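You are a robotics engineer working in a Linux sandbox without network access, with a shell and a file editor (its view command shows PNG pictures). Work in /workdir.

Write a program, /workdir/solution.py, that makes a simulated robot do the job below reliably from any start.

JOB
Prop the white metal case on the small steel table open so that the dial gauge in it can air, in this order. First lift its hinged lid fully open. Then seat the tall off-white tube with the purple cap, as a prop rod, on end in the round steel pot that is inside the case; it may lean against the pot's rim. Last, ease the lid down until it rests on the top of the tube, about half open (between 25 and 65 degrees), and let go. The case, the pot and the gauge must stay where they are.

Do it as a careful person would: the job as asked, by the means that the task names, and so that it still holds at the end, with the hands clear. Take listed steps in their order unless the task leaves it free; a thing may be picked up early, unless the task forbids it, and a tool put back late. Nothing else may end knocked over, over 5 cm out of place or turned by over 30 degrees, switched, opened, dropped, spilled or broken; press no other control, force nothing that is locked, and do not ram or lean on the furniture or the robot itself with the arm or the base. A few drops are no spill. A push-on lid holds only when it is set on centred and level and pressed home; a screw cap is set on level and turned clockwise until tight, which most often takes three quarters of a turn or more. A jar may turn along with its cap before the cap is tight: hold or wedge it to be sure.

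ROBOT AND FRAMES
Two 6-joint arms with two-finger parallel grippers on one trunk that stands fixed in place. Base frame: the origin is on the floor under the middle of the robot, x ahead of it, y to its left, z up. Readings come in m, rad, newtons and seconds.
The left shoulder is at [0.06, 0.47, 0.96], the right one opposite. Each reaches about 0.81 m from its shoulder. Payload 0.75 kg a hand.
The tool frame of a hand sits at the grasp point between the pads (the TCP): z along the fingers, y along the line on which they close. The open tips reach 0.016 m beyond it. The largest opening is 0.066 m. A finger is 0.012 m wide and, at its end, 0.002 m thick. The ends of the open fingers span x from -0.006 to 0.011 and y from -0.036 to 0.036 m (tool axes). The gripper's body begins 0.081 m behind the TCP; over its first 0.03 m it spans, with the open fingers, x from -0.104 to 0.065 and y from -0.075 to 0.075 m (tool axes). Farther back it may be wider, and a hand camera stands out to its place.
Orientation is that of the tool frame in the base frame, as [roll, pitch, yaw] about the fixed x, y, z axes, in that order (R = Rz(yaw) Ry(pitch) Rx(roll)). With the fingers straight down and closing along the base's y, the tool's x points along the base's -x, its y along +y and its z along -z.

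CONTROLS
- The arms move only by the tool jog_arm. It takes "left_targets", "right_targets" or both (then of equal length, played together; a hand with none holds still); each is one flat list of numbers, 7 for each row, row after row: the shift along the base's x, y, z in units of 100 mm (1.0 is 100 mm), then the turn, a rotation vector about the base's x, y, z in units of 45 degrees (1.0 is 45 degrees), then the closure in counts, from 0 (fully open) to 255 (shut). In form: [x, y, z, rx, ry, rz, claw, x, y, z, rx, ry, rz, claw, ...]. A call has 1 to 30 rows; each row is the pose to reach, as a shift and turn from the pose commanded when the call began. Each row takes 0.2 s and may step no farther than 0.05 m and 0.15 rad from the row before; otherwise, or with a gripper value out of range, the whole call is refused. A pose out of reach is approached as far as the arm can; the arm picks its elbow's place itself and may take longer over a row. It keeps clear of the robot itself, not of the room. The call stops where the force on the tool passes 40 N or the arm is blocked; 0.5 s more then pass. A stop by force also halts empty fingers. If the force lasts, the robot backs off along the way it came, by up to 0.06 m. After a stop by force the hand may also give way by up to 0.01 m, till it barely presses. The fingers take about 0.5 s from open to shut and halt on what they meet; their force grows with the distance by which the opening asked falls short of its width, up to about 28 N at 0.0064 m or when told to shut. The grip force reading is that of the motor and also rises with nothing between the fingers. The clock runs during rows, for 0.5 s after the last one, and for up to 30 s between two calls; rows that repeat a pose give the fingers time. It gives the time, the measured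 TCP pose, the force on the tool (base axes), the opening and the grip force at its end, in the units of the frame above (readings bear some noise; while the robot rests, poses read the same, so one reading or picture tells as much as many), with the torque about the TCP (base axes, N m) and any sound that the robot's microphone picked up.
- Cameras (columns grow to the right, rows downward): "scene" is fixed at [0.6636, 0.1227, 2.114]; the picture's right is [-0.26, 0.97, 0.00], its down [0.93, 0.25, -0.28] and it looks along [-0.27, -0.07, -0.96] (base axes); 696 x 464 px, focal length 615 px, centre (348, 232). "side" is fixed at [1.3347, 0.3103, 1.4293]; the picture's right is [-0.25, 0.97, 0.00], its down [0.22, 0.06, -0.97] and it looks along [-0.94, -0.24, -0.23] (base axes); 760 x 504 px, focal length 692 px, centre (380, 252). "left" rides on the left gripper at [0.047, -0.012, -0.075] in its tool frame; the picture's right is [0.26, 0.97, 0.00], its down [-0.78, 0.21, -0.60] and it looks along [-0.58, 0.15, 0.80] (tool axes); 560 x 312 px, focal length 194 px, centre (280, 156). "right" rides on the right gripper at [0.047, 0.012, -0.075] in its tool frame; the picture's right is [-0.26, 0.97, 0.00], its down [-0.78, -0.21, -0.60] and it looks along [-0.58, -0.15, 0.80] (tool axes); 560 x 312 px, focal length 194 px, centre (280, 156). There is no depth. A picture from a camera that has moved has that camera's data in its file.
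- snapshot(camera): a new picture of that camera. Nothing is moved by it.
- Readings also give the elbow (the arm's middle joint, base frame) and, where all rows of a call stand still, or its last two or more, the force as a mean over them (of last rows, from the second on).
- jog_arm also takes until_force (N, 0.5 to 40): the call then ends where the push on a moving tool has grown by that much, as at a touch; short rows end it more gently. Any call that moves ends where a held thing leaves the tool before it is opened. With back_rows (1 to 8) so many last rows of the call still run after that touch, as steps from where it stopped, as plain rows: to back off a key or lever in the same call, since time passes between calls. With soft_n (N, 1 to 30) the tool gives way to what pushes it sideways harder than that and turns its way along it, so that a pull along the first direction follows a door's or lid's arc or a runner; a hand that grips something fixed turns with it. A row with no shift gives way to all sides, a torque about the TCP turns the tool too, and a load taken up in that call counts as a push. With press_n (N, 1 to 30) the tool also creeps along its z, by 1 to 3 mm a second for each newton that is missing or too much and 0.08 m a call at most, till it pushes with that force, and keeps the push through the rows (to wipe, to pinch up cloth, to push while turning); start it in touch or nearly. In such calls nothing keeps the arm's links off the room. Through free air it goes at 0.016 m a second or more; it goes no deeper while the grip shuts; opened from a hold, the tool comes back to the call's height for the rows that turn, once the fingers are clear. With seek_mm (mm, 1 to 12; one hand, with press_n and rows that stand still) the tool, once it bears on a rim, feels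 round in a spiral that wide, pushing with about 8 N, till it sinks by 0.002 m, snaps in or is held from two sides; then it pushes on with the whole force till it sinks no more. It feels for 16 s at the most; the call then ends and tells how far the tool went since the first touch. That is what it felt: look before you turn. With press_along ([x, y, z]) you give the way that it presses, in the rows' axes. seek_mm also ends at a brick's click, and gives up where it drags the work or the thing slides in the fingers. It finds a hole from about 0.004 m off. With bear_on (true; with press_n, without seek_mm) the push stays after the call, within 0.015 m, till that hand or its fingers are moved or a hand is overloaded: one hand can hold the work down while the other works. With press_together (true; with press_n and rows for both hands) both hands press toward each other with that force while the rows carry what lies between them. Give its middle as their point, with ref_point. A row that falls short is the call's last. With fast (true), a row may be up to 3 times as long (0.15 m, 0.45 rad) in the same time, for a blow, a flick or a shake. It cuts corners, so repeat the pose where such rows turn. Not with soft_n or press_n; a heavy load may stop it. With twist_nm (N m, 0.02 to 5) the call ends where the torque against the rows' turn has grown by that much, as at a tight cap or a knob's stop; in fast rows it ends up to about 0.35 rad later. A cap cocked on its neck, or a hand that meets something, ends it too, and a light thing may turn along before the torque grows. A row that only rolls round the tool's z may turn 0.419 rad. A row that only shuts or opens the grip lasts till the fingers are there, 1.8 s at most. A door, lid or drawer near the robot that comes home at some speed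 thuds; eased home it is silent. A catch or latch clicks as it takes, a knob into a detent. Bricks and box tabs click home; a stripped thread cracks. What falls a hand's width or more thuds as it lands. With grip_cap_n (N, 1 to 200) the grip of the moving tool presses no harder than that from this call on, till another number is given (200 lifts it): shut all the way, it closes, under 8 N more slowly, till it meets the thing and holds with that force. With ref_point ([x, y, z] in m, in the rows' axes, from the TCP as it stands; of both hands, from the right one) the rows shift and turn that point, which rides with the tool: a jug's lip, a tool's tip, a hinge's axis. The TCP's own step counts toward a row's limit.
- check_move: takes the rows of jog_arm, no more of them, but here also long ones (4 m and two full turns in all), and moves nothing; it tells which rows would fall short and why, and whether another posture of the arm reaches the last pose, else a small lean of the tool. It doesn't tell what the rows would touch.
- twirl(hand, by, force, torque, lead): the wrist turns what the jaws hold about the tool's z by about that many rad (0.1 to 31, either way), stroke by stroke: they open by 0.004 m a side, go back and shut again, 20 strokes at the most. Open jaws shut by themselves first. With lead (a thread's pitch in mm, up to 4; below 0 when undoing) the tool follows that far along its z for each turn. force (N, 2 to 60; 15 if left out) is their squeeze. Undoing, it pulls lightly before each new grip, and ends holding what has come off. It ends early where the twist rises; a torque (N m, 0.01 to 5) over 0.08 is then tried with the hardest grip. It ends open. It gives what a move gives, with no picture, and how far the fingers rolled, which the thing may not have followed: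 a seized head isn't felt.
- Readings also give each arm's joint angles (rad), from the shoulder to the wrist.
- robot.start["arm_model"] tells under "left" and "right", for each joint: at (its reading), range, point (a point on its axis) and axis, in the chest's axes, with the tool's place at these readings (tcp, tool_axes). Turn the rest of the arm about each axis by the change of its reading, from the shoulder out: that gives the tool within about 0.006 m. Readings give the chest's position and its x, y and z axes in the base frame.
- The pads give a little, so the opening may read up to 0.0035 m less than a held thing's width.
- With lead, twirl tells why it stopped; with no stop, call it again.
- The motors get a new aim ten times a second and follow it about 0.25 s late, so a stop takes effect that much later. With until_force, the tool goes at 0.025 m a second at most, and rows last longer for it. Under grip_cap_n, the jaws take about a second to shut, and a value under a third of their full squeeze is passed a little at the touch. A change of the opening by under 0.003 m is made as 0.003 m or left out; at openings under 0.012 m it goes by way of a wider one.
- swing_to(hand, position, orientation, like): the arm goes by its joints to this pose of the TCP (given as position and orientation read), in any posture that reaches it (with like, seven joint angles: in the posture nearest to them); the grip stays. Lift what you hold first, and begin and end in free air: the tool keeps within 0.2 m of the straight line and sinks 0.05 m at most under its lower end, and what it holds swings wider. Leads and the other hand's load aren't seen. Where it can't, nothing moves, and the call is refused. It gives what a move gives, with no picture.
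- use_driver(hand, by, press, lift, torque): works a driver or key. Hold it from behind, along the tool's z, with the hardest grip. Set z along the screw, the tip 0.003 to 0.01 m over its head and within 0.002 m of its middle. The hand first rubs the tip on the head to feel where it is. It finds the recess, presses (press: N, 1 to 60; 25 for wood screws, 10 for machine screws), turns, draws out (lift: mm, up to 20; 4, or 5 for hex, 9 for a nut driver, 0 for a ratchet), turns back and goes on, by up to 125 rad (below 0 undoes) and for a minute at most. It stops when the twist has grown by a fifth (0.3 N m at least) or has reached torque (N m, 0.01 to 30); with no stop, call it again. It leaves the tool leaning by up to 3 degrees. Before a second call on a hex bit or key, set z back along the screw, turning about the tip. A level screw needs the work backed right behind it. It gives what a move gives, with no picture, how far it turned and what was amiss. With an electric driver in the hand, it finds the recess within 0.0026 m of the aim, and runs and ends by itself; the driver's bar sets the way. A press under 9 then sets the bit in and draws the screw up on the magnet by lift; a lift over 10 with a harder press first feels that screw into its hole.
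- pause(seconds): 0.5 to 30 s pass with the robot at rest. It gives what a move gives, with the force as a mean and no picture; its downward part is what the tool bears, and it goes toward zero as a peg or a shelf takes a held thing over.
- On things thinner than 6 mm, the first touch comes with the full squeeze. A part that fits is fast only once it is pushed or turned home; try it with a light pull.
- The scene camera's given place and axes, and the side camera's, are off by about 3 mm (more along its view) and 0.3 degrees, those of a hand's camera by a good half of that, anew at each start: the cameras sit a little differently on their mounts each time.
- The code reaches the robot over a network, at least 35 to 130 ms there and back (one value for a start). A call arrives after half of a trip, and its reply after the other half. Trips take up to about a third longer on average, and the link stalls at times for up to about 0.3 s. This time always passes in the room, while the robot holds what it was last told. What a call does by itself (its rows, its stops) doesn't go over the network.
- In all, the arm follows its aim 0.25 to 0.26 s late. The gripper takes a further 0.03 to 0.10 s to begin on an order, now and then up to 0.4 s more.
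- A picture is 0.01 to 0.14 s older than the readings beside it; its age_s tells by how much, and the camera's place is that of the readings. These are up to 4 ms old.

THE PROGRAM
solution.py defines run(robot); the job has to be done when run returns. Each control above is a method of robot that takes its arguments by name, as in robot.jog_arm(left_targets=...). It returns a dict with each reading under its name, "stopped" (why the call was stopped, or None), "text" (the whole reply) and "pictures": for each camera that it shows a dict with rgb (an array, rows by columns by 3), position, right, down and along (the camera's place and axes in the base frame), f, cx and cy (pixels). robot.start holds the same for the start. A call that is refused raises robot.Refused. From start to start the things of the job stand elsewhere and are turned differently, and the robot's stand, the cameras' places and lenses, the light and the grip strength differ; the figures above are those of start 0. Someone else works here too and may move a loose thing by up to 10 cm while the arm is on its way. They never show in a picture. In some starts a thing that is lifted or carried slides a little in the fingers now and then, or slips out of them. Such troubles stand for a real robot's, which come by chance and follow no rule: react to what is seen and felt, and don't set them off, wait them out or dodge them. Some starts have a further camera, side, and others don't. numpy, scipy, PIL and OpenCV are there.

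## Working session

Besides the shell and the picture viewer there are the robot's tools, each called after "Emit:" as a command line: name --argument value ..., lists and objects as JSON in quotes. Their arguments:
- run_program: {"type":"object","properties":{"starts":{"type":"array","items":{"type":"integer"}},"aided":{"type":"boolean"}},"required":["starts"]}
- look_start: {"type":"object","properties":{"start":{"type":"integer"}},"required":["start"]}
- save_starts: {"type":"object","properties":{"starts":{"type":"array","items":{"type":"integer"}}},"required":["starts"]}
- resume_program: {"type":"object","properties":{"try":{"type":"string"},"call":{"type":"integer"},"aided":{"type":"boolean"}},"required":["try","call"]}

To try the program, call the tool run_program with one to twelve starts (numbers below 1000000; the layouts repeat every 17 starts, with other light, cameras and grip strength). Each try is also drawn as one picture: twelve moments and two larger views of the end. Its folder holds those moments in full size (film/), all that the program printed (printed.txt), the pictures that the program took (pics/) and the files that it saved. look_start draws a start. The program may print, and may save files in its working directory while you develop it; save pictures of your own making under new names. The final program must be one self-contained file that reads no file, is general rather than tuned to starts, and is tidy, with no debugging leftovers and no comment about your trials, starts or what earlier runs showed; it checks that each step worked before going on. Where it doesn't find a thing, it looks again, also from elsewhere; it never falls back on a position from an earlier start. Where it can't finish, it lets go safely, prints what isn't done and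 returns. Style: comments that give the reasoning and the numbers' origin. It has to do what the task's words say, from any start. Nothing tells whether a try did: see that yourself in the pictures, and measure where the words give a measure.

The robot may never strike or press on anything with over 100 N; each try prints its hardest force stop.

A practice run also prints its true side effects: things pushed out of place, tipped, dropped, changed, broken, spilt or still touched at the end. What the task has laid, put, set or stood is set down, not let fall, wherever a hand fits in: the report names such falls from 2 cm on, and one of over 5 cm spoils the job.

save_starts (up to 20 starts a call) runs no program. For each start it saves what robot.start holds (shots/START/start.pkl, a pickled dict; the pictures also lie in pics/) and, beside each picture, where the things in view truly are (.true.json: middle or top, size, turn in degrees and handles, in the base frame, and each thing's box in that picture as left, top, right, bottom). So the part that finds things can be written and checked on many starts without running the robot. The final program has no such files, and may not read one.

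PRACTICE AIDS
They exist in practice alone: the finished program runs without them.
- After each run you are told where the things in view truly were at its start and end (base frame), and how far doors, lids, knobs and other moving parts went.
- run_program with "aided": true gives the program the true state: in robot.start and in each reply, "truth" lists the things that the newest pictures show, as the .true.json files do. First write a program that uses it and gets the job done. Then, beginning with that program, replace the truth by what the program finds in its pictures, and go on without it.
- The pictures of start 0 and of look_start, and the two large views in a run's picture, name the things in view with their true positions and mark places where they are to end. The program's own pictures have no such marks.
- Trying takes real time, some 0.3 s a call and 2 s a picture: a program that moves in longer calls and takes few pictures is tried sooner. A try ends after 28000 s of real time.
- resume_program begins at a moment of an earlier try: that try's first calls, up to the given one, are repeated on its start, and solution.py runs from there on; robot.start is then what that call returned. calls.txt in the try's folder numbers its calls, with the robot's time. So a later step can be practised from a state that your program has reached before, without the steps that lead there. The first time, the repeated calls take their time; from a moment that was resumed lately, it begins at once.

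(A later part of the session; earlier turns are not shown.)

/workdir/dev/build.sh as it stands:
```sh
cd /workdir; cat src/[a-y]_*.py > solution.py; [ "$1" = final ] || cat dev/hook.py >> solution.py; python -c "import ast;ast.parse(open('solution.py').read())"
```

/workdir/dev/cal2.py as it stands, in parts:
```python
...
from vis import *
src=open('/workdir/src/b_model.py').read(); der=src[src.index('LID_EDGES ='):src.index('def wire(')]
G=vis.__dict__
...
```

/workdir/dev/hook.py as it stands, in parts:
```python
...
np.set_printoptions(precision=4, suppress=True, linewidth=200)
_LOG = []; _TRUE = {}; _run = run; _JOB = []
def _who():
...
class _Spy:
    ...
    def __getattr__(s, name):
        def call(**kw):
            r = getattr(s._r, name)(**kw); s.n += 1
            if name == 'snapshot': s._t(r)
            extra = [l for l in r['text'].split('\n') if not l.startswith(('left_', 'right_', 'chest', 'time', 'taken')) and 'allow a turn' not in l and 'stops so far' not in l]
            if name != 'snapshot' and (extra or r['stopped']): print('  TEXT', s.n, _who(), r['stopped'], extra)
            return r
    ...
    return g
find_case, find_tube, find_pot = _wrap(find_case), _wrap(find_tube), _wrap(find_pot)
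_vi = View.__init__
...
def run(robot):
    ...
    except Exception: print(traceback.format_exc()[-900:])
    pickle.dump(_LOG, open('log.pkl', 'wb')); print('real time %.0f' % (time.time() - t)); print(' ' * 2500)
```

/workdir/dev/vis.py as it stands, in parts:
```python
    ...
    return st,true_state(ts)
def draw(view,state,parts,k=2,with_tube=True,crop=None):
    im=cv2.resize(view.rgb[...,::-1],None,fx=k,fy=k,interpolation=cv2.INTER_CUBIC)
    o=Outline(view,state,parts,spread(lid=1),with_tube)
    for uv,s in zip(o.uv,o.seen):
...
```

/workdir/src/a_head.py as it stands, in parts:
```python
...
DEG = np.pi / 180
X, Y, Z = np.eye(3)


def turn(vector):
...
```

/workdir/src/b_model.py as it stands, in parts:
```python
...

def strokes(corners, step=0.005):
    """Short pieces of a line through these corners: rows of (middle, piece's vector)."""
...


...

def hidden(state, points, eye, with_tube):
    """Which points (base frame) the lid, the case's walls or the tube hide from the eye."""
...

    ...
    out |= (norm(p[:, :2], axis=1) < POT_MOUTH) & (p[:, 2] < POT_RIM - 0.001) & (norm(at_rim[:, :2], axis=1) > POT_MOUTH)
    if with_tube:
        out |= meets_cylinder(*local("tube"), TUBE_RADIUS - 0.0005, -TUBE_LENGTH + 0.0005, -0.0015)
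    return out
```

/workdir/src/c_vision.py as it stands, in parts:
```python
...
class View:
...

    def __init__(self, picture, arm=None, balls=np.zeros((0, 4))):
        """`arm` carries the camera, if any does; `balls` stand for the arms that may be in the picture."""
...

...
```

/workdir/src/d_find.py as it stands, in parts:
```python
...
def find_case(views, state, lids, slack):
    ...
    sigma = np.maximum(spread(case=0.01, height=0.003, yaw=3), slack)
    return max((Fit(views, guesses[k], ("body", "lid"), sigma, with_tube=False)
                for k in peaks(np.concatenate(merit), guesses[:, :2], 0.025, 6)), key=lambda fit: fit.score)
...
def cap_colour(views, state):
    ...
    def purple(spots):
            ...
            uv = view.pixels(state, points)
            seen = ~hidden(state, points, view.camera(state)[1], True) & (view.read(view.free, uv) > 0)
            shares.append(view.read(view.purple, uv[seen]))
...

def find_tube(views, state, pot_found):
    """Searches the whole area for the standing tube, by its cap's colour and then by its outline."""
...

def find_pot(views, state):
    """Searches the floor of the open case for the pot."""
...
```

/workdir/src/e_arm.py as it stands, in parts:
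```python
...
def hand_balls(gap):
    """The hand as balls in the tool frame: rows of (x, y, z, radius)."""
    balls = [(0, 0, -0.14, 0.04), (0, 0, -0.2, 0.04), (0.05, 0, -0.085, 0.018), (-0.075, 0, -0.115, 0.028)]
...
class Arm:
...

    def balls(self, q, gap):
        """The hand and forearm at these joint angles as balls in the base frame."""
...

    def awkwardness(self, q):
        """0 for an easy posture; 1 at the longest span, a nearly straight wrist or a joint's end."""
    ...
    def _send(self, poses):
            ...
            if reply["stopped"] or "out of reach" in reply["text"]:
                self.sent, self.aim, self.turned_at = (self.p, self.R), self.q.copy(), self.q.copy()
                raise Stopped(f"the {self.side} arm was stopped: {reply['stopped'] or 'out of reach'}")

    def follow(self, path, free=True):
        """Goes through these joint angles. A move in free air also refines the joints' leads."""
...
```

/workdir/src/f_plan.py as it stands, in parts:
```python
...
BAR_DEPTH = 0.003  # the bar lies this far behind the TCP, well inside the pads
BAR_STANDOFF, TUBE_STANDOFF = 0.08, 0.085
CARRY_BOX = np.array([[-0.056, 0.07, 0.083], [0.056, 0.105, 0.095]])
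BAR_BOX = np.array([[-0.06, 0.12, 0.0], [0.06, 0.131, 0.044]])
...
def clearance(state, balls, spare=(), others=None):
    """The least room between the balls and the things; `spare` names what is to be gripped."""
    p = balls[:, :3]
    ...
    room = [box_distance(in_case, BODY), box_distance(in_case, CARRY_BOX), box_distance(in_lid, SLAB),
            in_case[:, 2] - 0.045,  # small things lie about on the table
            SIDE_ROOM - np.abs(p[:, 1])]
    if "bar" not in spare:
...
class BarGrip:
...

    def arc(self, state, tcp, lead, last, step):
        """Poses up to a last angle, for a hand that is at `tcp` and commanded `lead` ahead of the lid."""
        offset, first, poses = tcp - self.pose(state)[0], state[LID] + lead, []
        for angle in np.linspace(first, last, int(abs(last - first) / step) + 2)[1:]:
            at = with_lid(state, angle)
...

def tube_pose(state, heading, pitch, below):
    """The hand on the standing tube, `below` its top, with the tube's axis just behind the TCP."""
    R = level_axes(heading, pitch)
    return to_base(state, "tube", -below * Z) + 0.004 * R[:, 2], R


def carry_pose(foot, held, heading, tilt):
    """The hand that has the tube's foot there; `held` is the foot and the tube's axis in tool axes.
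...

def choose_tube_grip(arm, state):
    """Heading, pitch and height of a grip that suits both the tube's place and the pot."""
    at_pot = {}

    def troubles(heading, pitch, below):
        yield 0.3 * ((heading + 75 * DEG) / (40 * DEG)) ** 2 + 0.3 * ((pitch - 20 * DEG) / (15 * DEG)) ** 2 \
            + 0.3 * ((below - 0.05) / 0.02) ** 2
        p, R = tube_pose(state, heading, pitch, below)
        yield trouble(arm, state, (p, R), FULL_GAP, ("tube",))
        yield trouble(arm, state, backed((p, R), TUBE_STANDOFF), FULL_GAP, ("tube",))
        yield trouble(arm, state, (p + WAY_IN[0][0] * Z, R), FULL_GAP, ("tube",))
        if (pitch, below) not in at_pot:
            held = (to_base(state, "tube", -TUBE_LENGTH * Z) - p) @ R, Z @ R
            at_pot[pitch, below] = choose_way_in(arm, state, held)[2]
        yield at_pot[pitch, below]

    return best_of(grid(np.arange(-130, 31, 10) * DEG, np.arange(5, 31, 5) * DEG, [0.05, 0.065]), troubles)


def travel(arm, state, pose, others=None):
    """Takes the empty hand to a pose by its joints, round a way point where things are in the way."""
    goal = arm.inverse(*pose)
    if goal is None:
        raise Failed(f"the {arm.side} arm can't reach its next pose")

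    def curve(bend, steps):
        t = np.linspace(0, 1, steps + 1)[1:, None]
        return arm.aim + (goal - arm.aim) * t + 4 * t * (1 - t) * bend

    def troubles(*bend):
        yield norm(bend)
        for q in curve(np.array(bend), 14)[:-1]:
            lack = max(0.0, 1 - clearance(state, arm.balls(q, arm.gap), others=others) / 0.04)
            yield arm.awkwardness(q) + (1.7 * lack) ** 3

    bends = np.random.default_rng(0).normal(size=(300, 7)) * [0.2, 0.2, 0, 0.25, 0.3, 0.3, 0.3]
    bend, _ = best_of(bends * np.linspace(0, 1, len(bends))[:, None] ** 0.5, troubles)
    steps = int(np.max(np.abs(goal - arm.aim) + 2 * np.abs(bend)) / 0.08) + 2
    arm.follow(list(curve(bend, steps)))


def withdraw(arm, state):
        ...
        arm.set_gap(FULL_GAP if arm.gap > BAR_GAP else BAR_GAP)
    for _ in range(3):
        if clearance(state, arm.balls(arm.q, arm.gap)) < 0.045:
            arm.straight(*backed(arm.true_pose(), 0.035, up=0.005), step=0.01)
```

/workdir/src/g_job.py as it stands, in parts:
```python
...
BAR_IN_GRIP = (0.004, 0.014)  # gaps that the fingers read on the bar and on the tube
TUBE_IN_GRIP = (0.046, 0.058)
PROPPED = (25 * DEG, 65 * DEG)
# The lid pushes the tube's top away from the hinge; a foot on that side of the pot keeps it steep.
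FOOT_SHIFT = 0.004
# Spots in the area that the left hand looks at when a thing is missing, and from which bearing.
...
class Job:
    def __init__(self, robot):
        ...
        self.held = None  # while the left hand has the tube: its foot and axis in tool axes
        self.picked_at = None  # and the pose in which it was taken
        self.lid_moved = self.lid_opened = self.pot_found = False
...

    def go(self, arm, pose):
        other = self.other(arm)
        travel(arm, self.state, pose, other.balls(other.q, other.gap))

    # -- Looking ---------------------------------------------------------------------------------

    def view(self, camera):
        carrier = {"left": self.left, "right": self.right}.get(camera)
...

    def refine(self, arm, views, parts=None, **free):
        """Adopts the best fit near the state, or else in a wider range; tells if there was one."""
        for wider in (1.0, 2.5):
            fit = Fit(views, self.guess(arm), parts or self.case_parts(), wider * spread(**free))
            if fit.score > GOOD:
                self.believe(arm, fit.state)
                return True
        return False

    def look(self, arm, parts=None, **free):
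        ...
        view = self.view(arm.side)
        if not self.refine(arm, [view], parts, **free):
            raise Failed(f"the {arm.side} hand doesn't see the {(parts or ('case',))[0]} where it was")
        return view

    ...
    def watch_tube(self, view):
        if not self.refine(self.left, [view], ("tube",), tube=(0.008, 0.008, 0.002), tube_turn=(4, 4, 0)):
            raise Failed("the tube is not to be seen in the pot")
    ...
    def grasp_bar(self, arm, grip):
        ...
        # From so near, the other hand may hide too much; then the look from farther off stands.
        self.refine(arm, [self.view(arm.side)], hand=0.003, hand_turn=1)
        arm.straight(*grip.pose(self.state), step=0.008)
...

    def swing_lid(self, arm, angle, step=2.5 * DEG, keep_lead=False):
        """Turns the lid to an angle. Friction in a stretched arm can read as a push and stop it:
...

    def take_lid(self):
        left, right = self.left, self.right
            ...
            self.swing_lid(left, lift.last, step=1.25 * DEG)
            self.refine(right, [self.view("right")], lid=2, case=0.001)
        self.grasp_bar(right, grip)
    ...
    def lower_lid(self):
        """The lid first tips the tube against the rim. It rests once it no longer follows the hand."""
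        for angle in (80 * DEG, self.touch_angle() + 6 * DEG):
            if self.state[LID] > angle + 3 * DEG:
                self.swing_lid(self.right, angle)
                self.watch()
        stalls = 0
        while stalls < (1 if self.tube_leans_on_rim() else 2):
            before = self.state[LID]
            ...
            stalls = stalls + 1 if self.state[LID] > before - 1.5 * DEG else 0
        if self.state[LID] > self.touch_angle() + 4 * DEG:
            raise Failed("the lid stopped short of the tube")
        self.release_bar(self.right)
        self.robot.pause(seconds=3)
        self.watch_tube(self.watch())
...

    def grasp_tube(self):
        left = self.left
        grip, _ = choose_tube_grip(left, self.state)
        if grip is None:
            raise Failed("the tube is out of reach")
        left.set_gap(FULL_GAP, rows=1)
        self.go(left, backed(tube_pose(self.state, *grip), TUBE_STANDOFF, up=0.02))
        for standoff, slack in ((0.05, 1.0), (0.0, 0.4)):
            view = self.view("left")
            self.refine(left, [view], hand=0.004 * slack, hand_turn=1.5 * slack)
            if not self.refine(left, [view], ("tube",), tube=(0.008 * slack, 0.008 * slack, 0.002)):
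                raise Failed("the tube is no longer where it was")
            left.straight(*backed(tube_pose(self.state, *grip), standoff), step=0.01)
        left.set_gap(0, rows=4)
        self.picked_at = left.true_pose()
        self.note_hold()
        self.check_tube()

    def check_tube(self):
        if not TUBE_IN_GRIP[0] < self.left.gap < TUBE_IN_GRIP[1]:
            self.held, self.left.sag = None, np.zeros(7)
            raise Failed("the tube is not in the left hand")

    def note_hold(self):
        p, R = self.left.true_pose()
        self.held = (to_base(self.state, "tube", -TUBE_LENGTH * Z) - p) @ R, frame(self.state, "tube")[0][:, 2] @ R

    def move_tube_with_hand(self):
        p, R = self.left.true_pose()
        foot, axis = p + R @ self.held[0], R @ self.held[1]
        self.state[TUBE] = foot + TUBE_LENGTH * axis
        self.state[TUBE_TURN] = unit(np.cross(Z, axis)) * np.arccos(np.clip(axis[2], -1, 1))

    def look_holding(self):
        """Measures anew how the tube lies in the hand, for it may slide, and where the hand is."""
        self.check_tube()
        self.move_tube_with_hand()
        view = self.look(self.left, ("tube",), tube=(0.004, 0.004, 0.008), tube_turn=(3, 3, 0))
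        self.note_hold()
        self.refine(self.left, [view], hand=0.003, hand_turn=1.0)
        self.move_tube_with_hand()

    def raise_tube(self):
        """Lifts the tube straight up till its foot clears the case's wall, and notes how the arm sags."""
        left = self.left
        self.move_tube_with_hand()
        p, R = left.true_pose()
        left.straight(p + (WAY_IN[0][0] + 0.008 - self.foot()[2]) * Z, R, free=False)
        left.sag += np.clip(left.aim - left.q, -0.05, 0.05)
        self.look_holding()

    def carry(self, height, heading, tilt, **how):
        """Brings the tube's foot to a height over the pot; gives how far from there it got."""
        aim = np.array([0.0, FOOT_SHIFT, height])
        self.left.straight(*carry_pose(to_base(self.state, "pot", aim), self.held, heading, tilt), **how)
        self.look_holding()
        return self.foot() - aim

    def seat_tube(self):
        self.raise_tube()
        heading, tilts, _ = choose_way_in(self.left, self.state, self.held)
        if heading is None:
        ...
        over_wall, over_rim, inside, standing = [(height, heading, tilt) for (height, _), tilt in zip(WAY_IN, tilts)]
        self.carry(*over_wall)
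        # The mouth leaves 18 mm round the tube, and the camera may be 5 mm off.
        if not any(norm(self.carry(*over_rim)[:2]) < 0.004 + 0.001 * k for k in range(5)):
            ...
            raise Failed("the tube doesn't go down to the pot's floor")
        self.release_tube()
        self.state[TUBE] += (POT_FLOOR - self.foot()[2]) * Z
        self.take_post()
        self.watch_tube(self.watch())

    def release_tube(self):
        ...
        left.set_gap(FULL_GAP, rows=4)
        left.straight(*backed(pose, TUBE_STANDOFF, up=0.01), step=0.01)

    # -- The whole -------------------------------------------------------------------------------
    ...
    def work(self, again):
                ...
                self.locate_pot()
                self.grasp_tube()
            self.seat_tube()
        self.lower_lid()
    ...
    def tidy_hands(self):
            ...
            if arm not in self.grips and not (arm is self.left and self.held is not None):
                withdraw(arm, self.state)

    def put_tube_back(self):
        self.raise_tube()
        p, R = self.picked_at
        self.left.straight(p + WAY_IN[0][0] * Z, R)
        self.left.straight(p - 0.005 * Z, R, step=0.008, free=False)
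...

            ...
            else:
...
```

View /tmp/a.png

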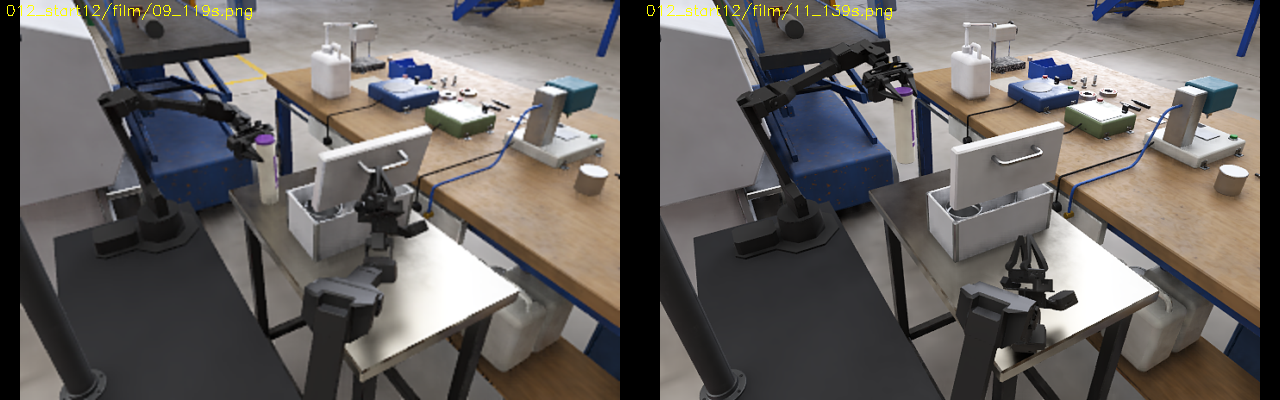

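```bash
cd /workdir; python - <<'E'
def sub(f,a,b,n=1):
    s=open(f).read(); assert s.count(a)>=1,(f,a); open(f,'w').write(s.replace(a,b) if n==0 else s.replace(a,b,n))
def between(f,a,b,new):
    s=open(f).read(); i=s.index(a); j=s.index(b,i) if b else len(s); open(f,'w').write(s[:i]+new+s[j:])
f='src/e_arm.py'
between(f,"    def balls(self, q, gap):","    def awkwardness",'''    def balls(self, q, gap, load=NO_BALLS):
        """The hand, its load and the forearm at these joint angles as balls in the base frame."""
        p, R, elbow, wrist = self.forward(q)
        p, R = self.true_pose(p, R)
        hand = np.vstack([hand_balls(gap), load])
        hand[:, :3] = hand[:, :3] @ R.T + p
        return np.vstack([hand, np.c_[np.linspace(wrist, elbow, 6)[1:], np.full(5, 0.035)]])

''')
between(f,'''                self.sent, self.aim, self.turned_at =''','''    def follow''','''                # The command was reset; where the arm settles tells where it now lies.
                self.take_readings(self.robot.pause(seconds=0.5))
                self.sent = self.forward(self.q + self.sag + self.leads.mean(axis=0))[:2]
                self.aim, self.turned_at = self.q.copy(), self.q.copy()
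                raise Stopped(f"the {self.side} arm was stopped ({reply['stopped'] or 'out of reach'})")

''')
sub('src/a_head.py',"X, Y, Z = np.eye(3)\n","X, Y, Z = np.eye(3)\nNO_BALLS = np.zeros((0, 4))  # arms and loads are balls: rows of (x, y, z, radius)\n")
sub(f,'"""The hand as balls in the tool frame: rows of (x, y, z, radius)."""','"""The hand as balls in the tool frame."""')
sub('src/c_vision.py',"balls=np.zeros((0, 4))","balls=NO_BALLS")

f='src/f_plan.py'
sub(f,"            in_case[:, 2] - 0.045,  # small things lie about on the table\n","            in_case[:, 2] + (0.01 if \"table\" in spare else -0.045),  # small things lie about on the table\n")
sub(f,'`spare` names what is to be gripped."""','`spare` names what the hand is to work at."""')
between(f,"def tube_pose","def carry_pose",'''def tube_pose(state, heading, pitch, below):
    """The hand on the tube, `below` its cap, with the tube's axis just behind the TCP."""
    R = frame(state, "tube")[0] @ level_axes(heading, pitch)
    return to_base(state, "tube", -below * Z) + 0.004 * R[:, 2], R


''')
between(f,"def choose_tube_grip",None,'''def choose_tube_grip(arm, state):
    """Heading, pitch and height of a grip that suits both the tube's place and the pot."""
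    axes, at_pot = frame(state, "tube")[0], {}
    lying = axes[2, 2] < 0.5
    liked, spare = (-Z, ("tube", "table")) if lying else (turn(Z * -75 * DEG) @ X, ("tube",))

    def troubles(heading, pitch, below):
        yield 1.2 * (1 - liked @ axes @ turn(Z * heading) @ X) + 0.3 * ((pitch - 20 * DEG) / (15 * DEG)) ** 2 \\
            + 0.1 * ((below - 0.06) / 0.01) ** 2
        p, R = tube_pose(state, heading, pitch, below)
        for pose in ((p, R), backed((p, R), TUBE_STANDOFF), (p + TUBE_LIFT * Z, R)):
            yield trouble(arm, state, pose, FULL_GAP, spare)
        if (pitch, below) not in at_pot:
            held = (to_base(state, "tube", -TUBE_LENGTH * Z) - p) @ R, axes[:, 2] @ R
            at_pot[pitch, below] = choose_way_in(arm, state, held)[2]
        yield at_pot[pitch, below]

    return best_of(grid(np.arange(-180, 180, 10) * DEG, np.arange(0, 36, 5) * DEG, [0.05, 0.06]), troubles)


def travel(arm, state, pose, others, load=NO_BALLS):
    """Takes the hand to a pose by its joints, on a bent way where things are on the straight one."""
    goal, spare = arm.inverse(*pose), ("tube",) if len(load) else ()
    if goal is None:
        raise Failed(f"the {arm.side} arm can't reach its next pose")

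    def room(q):
        return clearance(state, arm.balls(q, arm.gap, load), spare, others)

    def curve(bend, steps):
        t = np.linspace(0, 1, steps + 1)[1:, None]
        return arm.aim + (goal - arm.aim) * t + 4 * t * (1 - t) * bend

    # Near its ends a way can't have more room than they have.
    wanted = np.interp(np.arange(1, 20), [0, 5, 15, 20], np.minimum([room(arm.aim), 1, 1, room(goal)], 0.04))

    def troubles(*bend):
        yield norm(bend)
        for q, least in zip(curve(np.array(bend), 20), wanted):
            yield arm.awkwardness(q) + (max(0.0, least - room(q)) / 0.015) ** 2

    bends = np.random.default_rng(0).normal(size=(400, 7)) * [0.2, 0.2, 0, 0.25, 0.3, 0.3, 0.3]
    bend, _ = best_of(bends * np.linspace(0, 1, len(bends))[:, None] ** 0.7, troubles)
    steps = int(np.max(np.abs(goal - arm.aim) + 2 * np.abs(bend)) / (0.04 if len(load) else 0.08)) + 2
    arm.follow(list(curve(bend, steps)))


def withdraw(arm, state, least=0.0):
    """Draws an open hand back along its fingers, as far as gives it the most room."""
    poses = [backed(arm.true_pose(), distance, up) for distance in least + np.arange(0, 0.081, 0.02)
             for up in (0.0, 0.1 * distance)]
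    arm.straight(*min(poses, key=lambda pose: trouble(arm, state, pose, arm.gap, room=0.06)), step=0.01)


''')
sub(f,"BAR_STANDOFF, TUBE_STANDOFF = 0.08, 0.085\n","BAR_STANDOFF, TUBE_STANDOFF = 0.08, 0.085  # from where a hand first looks at what it will grip\nTUBE_LIFT = 0.075\n")
sub(f,'''    def arc(self, state, tcp, lead, last, step):
        """Poses up to a last angle, for a hand that is at `tcp` and commanded `lead` ahead of the lid."""
        offset, first, poses = tcp - self.pose(state)[0], state[LID] + lead, []
''','''    def arc(self, state, tcp, first, last, step):
        """Poses from one angle to another, on the arc through where the hand is in this state."""
        offset, poses = tcp - self.pose(state)[0], []
''')

f='src/d_find.py'
between(f,"def find_tube","def find_pot",'''def best_tube(views, state, guesses, sigma):
    """The best fit from several guesses of the tube's top and axis, judged by outline and colour."""
    fits = [Fit(views, with_tube(state, top, axis), ("tube",), sigma) for top, axis in guesses]
    for fit in fits:
        fit.score *= np.clip(2 * cap_colour(views, fit.state), 0, 1)
    return max(fits, key=lambda fit: fit.score)


def find_tube(views, state, pot_found):
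    """Searches the whole area for the tube: standing, in the pot, or lying."""
    def purple_spots(height, spots, count):
        tops = grid(np.arange(*AREA_X, 0.006), np.arange(*AREA_Y, 0.006), [state[CASE][2] + height])
        merit = sum(view.read(view.maps[1], view.pixels(state, tops[:, None] + spots), BINS).mean(axis=1)
                    for view in views)
        return tops[peaks(merit, tops, 0.02, count)]

    guesses = [(top, Z) for top in purple_spots(TUBE_LENGTH, CAP_SPOTS, 8)]
    fits = [best_tube(views, state, guesses, spread(tube=(0.01, 0.01, 0.003)))]
    if pot_found:
        axes = [Z] + [turn(Z * a) @ turn(X * 10 * DEG) @ Z for a in np.arange(6) * np.pi / 3]
        guesses = [(to_base(state, "pot", POT_FLOOR * Z) + TUBE_LENGTH * axis, axis) for axis in axes]
        fits.append(best_tube(views, state, guesses, spread(tube=(0.01, 0.01, 0.003), tube_turn=(4, 4, 0))))
    return max(fits, key=lambda fit: fit.score)


''')
f='src/b_model.py'
sub(f,"def strokes(",'''def with_tube(state, top, axis):
    state = state.copy()
    state[TUBE], state[TUBE_TURN] = top, unit(np.cross(Z, axis)) * np.arccos(np.clip(axis[2], -1, 1))
    return state


def strokes(''')
sub(f,"def hidden(state, points, eye, with_tube):","def hidden(state, points, eye, tube_known=True):")
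sub(f,"    if with_tube:\n","    if tube_known:\n")
s=open('src/c_vision.py').read().replace('with_tube','tube_known'); open('src/c_vision.py','w').write(s)
sub('src/d_find.py',"with_tube=False","tube_known=False")
sub('src/d_find.py',"view.camera(state)[1], True)","view.camera(state)[1])")

f='src/g_job.py'
sub(f,"TUBE_IN_GRIP = (0.046, 0.058)","TUBE_IN_GRIP = (0.042, 0.058)")
sub(f,'''    def go(self, arm, pose):
        other = self.other(arm)
        travel(arm, self.state, pose, other.balls(other.q, other.gap))
''','''    def go(self, arm, pose):
        other, load = self.other(arm), NO_BALLS
        if arm is self.left and self.held is not None:
            foot, axis = self.held
            load = np.array([(*(foot + axis * up), 0.032) for up in np.linspace(0.022, TUBE_LENGTH - 0.022, 7)])
        travel(arm, self.state, pose, other.balls(other.q, other.gap), load)
''')
sub(f,"            if fit.score > GOOD:\n                self.believe(arm, fit.state)","            if fit.score > GOOD and fit.match.get(\"tube\", 1) > GOOD - 0.1:\n                self.believe(arm, fit.state)")
sub(f,'''    def refine(self, arm, views, parts=None, **free):
        """Adopts the best fit near the state, or else in a wider range; tells if there was one."""
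        for wider in (1.0, 2.5):
            fit = Fit(views, self.guess(arm), parts or self.case_parts(), wider * spread(**free))
            if fit.score > GOOD and fit.match.get("tube", 1) > GOOD - 0.1:
                self.believe(arm, fit.state)
                return True
        return False
''','''    def refine(self, arm, view, parts=None, wider=1.0, **free):
        """Adopts the best fit near the state, if that is a good one; tells whether it is."""
        fit = Fit([view], self.guess(arm), parts or self.case_parts(), wider * spread(**free))
        good = fit.score > GOOD and fit.match.get("tube", 1) > GOOD - 0.1
        if good:
            self.believe(arm, fit.state)
        return good
''')
sub(f,'''        if not self.refine(arm, [view], parts, **free):
            raise Failed(f"the {arm.side} hand doesn't see the {(parts or ('case',))[0]} where it was")
''','''        if not any(self.refine(arm, view, parts, wider, **free) for wider in (1.0, 2.5)):
            raise Failed(f"the {arm.side} hand doesn't see things where they were")
''')
sub(f,'self.refine(self.left, [view], ("tube",), tube=(0.008','self.refine(self.left, view, ("tube",), tube=(0.008')
sub(f,'self.refine(arm, [self.view(arm.side)], hand','self.refine(arm, self.view(arm.side), hand')
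sub(f,'self.refine(right, [self.view("right")], lid=2, case=0.001)','self.refine(right, self.view("right"), lid=2, case=0.001)')
between(f,"    def swing_lid","    def take_lid",'''    def bearing(self, pose):
        """The angle about the hinge at which a hand in this pose has the bar."""
        _, y, z = to_part(self.state, "body", backed(pose, BAR_DEPTH)[0]) - HINGE
        return np.arctan2(z, y)

    def move_lid(self, arm, poses):
        before = self.bearing(arm.true_pose())
        try:
            arm.through(poses, free=False)
        finally:
            self.state[LID] += self.bearing(arm.true_pose()) - before
            self.check_bar(arm)

    def aimed_angle(self, arm):
        return self.state[LID] + self.bearing(arm.aimed_pose()) - self.bearing(arm.true_pose())

    def swing_lid(self, arm, angle, step=2.5 * DEG):
        """Friction in a stretched arm can read as a push and stop it: then it goes on more slowly."""
        for slower in (1, 2, 4):
            poses = self.grips[arm].arc(self.state, arm.true_pose()[0], self.aimed_angle(arm), angle, step / slower)
            with contextlib.suppress(Stopped):
                return self.move_lid(arm, poses)
        raise Failed("the lid doesn't move freely")

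    def release_bar(self, arm):
        arm.set_gap(BAR_GAP)
        del self.grips[arm]
        withdraw(arm, self.state, least=0.04)

''')
sub(f,'''        for _ in range(3):
            self.swing_lid(self.right, LID_STOP, step=1.5 * DEG)
            self.watch()
            if self.state[LID] > LID_STOP - 2.5 * DEG:
                self.lid_opened = True
                return
        raise Failed("the lid doesn't open fully")
''','''        for _ in range(3):
            if self.state[LID] < FULLY_OPEN:
                self.swing_lid(self.right, LID_STOP, step=1.5 * DEG)
                self.watch()
        if self.state[LID] < FULLY_OPEN:
            raise Failed("the lid doesn't open fully")
        self.lid_opened = True
''')
sub(f,"PROPPED = ","FULLY_OPEN = LID_STOP - 3 * DEG  # the lid's angle is seen to about 1.5 degrees\nPROPPED = ")
between(f,"        stalls = 0\n","        if self.state[LID] > self.touch_angle() + 4",'''        # All steps lie on one arc, or their small errors would add up and drag the case.
        start, tcp, aim, stalls = self.state.copy(), right.true_pose()[0], self.aimed_angle(right), 0
        while stalls < (1 if self.tube_leans_on_rim() else 3):
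            before, aim = self.state[LID], aim - EASE
            if aim < PROPPED[0]:
                raise Failed("the tube doesn't bear the lid")
            self.move_lid(right, self.grips[right].arc(start, tcp, aim + EASE, aim, EASE / 4))
            self.watch_tube(self.watch())
            stalls = stalls + 1 if before - self.state[LID] < 0.4 * EASE else 0
''')
sub(f,'''        for angle in (80 * DEG, self.touch_angle() + 6 * DEG):
            if self.state[LID] > angle + 3 * DEG:
                self.swing_lid(self.right, angle)''','''        right = self.right
        for angle in (80 * DEG, self.touch_angle() + 4 * DEG):
            if self.state[LID] > angle + 3 * DEG:
                self.swing_lid(right, angle)''')
sub(f,"        self.release_bar(self.right)\n        self.robot.pause","        self.release_bar(right)\n        self.robot.pause")
sub(f,"PROPPED = (25 * DEG, 65 * DEG)\n","PROPPED = (25 * DEG, 65 * DEG)\nEASE = 2.2 * DEG  # a step onto the tube: 5 mm at the bar, which the soft arm turns into 2 N at most\n")
between(f,"    def grasp_tube","    def check_tube",'''    def grasp_tube(self):
        left = self.left
        grip, _ = choose_tube_grip(left, self.state)
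        if grip is None:
            raise Failed("the tube is out of reach")
        left.set_gap(FULL_GAP, rows=1)
        self.go(left, backed(tube_pose(self.state, *grip), TUBE_STANDOFF, up=0.02))
        for standoff, slack in ((0.05, 1.0), (0.0, 0.4)):
            self.look(left, self.case_parts() + ("tube",), hand=0.004 * slack, hand_turn=1.5 * slack,
                      tube=(0.008 * slack, 0.008 * slack, 0.001))
            left.straight(*backed(tube_pose(self.state, *grip), standoff), step=0.01)
        left.set_gap(0, rows=4)
        self.picked_at = to_base(self.state, "tube", -TUBE_LENGTH / 2 * Z) * [1, 1, 0] + self.state[CASE][2] * Z
        self.note_hold()
        self.check_tube()

    def pick_tube(self):
        """Lifts the tube; if it then hangs by its very end, it is set down and taken anew."""
        for _ in range(3):
            self.grasp_tube()
            self.lift_tube(TUBE_LIFT)
            foot, axis = self.held
            if TUBE_LENGTH + foot @ axis > 0.03:
                return
            self.put_tube_back()
        raise Failed("the tube keeps sliding in the fingers")

''')
between(f,"    def move_tube_with_hand","    def carry(",'''    def move_tube_with_hand(self):
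        p, R = self.left.true_pose()
        foot, axis = p + R @ self.held[0], R @ self.held[1]
        self.state = with_tube(self.state, foot + TUBE_LENGTH * axis, axis)

    def look_holding(self):
        """Measures anew how the tube lies in the hand, for it may slide, and where the hand is."""
        self.check_tube()
        self.move_tube_with_hand()
        view, axis = self.view("left"), frame(self.state, "tube")[0][:, 2]
        guesses = [(self.state[TUBE] - slide * axis, axis) for slide in np.arange(0, 0.061, 0.015)]
        fit = best_tube([view], self.guess(self.left), guesses, spread(tube=0.005, tube_turn=3))
        if fit.score < GOOD - 0.1:
            raise Failed("it can't be seen how the tube lies in the hand")
        self.state = fit.state
        self.note_hold()
        self.refine(self.left, view, hand=0.003, hand_turn=1.0)
        self.move_tube_with_hand()

    def lift_tube(self, by):
        """Lifts the tube straight up, and notes how the arm sags under it."""
        left = self.left
        p, R = left.true_pose()
        left.straight(p + by * Z, R, free=False)
        left.sag += np.clip(left.aim - left.q, -0.05, 0.05)
        self.look_holding()

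    def clear_tube_of_case(self):
        self.move_tube_with_hand()
        foot = to_part(self.state, "body", to_base(self.state, "tube", -TUBE_LENGTH * Z))
        if box_distance(foot[None], BODY)[0] < 0.02:
            self.lift_tube(WAY_IN[0][0] - foot[2])

''')
sub(f,"        self.raise_tube()\n        heading, tilts","        self.clear_tube_of_case()\n        heading, tilts")
sub(f,"        self.carry(*over_wall)\n","        self.go(self.left, carry_pose(to_base(self.state, \"pot\", over_wall[0] * Z), self.held, *over_wall[1:]))\n        self.look_holding()\n")
sub(f,'''        self.release_tube()
        self.state[TUBE] += (POT_FLOOR - self.foot()[2]) * Z
''','''        self.state[TUBE] += (POT_FLOOR - self.foot()[2]) * Z
        self.release_tube()
''')
sub(f,"        left.straight(*backed(pose, TUBE_STANDOFF, up=0.01), step=0.01)\n","        withdraw(left, self.state, least=0.06)\n")
sub(f,"                self.grasp_tube()\n            self.seat_tube()","                self.pick_tube()\n            self.seat_tube()")
sub(f,'''                withdraw(arm, self.state)

''','''                arm.set_gap(FULL_GAP if arm is self.left else BAR_GAP)
                withdraw(arm, self.state)

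''')
between(f,"    def put_tube_back","    def put_lid_down",'''    def put_tube_back(self):
        """Stands the tube where it was taken from."""
        self.clear_tube_of_case()
        fingers = self.left.true_pose()[1][:, 2]
        heading = np.arctan2(fingers[1], fingers[0])
        self.go(self.left, carry_pose(self.picked_at + 0.04 * Z, self.held, heading, 0.0))
        with contextlib.suppress(Failed):
            self.look_holding()
        self.left.straight(*carry_pose(self.picked_at - 0.01 * Z, self.held, heading, 0.0), step=0.005, free=False)
        self.state = with_tube(self.state, self.picked_at + TUBE_LENGTH * Z, Z)
        self.release_tube()

''')
sub(f,"self.picked_at = None  # and the pose in which it was taken","self.picked_at = None  # and the spot on the table from which it was taken")
f='dev/hook.py'
sub(f,"find_case, find_tube, find_pot = _wrap(find_case), _wrap(find_tube), _wrap(find_pot)","find_case, find_pot, best_tube = _wrap(find_case), _wrap(find_pot), _wrap(best_tube)")
sub(f,"            if name == 'snapshot': s._t(r)\n","            if name == 'snapshot': s._t(r)\n            else: _MOVES.append((s.n, _who(), kw, {k: v for k, v in r.items() if k not in ('pictures', 'truth')}))\n")
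sub(f,"_JOB = []","_JOB = []; _MOVES = []")
sub(f,"pickle.dump(_LOG, open('log.pkl', 'wb'));","pickle.dump(_LOG, open('log.pkl', 'wb')); pickle.dump(_MOVES, open('moves.pkl', 'wb'));")
sub(f,"print('  TEXT', s.n, _who(), r['stopped'], extra)","print('  TEXT', s.n, _who(), extra)")
sub('dev/vis.py',"with_tube=True,crop","tube_known=True,crop"); sub('dev/vis.py',"spread(lid=1),with_tube)","spread(lid=1),tube_known)")
E
sh dev/build.sh; cat > dev/p4.py <<'E'
from vis import *
sp=lambda a,q: norm(a.forward(q)[3]-a.shoulder)
for n in range(17):
    st,s=start(n); rb=types.SimpleNamespace(start=st); L,R=Arm(rb,'left'),Arm(rb,'right'); s[POT]=-0.07,0.021; s[LID]=100*DEG; t0=time.time()
    g,c=choose_tube_grip(L,s); p,Rt=tube_pose(s,*g); held=(to_base(s,'tube',-TUBE_LENGTH*Z)-p)@Rt,Z@Rt
    h,tilts,c2=choose_way_in(L,s,held)
    qs=[L.inverse(p,Rt),L.inverse(p+TUBE_LIFT*Z,Rt)]+[L.inverse(*carry_pose(to_base(s,'pot',z*Z),held,h,t)) for (z,_),t in zip(WAY_IN,tilts)]
    path=[]; L.aim=qs[1]; L.gap=0.05; L.follow=lambda P:path.extend(P)
    load=np.array([(*(held[0]+held[1]*up),0.032) for up in np.linspace(0.022,0.188,7)])
    travel(L,s,L.forward(qs[2])[:2],R.balls(R.q,0.01),load)
    print(n,'grip',(g[:2]/DEG).round(),g[2],'c %.2f'%c,'way',round(h/DEG),(np.array(tilts)/DEG).round(),'spans',np.array([sp(L,q) for q in qs]).round(3),'path',len(path),'max %.3f'%max(sp(L,q) for q in path),'room %.3f'%min(clearance(s,L.balls(q,0.05,load),('tube',)) for q in path),'t %.1f'%(time.time()-t0))
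E
cd dev; python p4.py
```

```text
0 grip [-70.  15.] 0.06 c 0.06 way -82 [7. 0. 0. 0.] spans [0.522 0.55  0.54  0.539 0.517 0.499] path 13 max 0.549 room 0.025 t 0.9
1 grip [-80.  20.] 0.06 c 0.03 way -82 [7. 0. 0. 0.] spans [0.464 0.497 0.527 0.526 0.502 0.482] path 11 max 0.528 room 0.025 t 0.9
2 grip [-80.  20.] 0.06 c 0.01 way -82 [0. 0. 0. 0.] spans [0.336 0.381 0.528 0.495 0.469 0.448] path 24 max 0.528 room 0.025 t 1.0
3 grip [-80.  20.] 0.06 c 0.01 way -82 [0. 0. 0. 0.] spans [0.387 0.427 0.499 0.464 0.436 0.413] path 25 max 0.499 room 0.025 t 1.3
4 grip [-80.  15.] 0.06 c 0.06 way -82 [7. 0. 0. 0.] spans [0.301 0.346 0.54  0.543 0.522 0.504] path 29 max 0.540 room 0.025 t 1.1
5 grip [-80.  20.] 0.06 c 0.13 way -75 [15.  9.  2.  0.] spans [0.5   0.531 0.541 0.538 0.544 0.536] path 16 max 0.544 room 0.024 t 0.9
6 grip [-80.  20.] 0.06 c 0.03 way -82 [7. 0. 0. 0.] spans [0.461 0.494 0.521 0.52  0.495 0.475] path 11 max 0.521 room 0.025 t 0.9
7 grip [-80.  20.] 0.06 c 0.08 way -82 [15.  9.  2.  0.] spans [0.427 0.463 0.538 0.536 0.542 0.535] path 16 max 0.538 room 0.024 t 1.0
8 grip [-80.  20.] 0.06 c 0.01 way -82 [0. 0. 0. 0.] spans [0.339 0.384 0.543 0.511 0.486 0.466] path 26 max 0.543 room 0.025 t 1.0
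9 grip [-80.  20.] 0.06 c 0.04 way -82 [7. 4. 0. 0.] spans [0.472 0.505 0.55  0.533 0.529 0.51 ] path 12 max 0.550 room 0.025 t 0.9
10 grip [-80.  20.] 0.06 c 0.01 way -82 [0. 0. 0. 0.] spans [0.388 0.427 0.539 0.507 0.482 0.461] path 20 max 0.539 room 0.025 t 1.1
11 grip [-80.  20.] 0.06 c 0.01 way -82 [0. 0. 0. 0.] spans [0.483 0.515 0.536 0.504 0.478 0.458] path 16 max 0.536 room 0.025 t 0.9
12 grip [-80.  20.] 0.06 c 0.01 way -82 [0. 0. 0. 0.] spans [0.337 0.382 0.506 0.471 0.444 0.422] path 20 max 0.506 room 0.025 t 1.2
13 grip [-80.  15.] 0.06 c 0.06 way -82 [7. 0. 0. 0.] spans [0.469 0.5   0.544 0.547 0.525 0.508] path 13 max 0.544 room 0.025 t 0.9
14 grip [-80.  15.] 0.06 c 0.12 way -82 [15.  9.  2.  0.] spans [0.465 0.496 0.546 0.542 0.545 0.537] path 13 max 0.546 room 0.024 t 0.9
15 grip [-70.   5.] 0.05 c 1.01 way -75 [22. 14.  7.  3.] spans [0.52  0.544 0.536 0.544 0.548 0.551] path 25 max 0.544 room 0.023 t 0.8
16 grip [-80.  20.] 0.06 c 0.03 way -82 [7. 0. 0. 0.] spans [0.517 0.547 0.531 0.528 0.504 0.484] path 12 max 0.550 room 0.025 t 0.9
```

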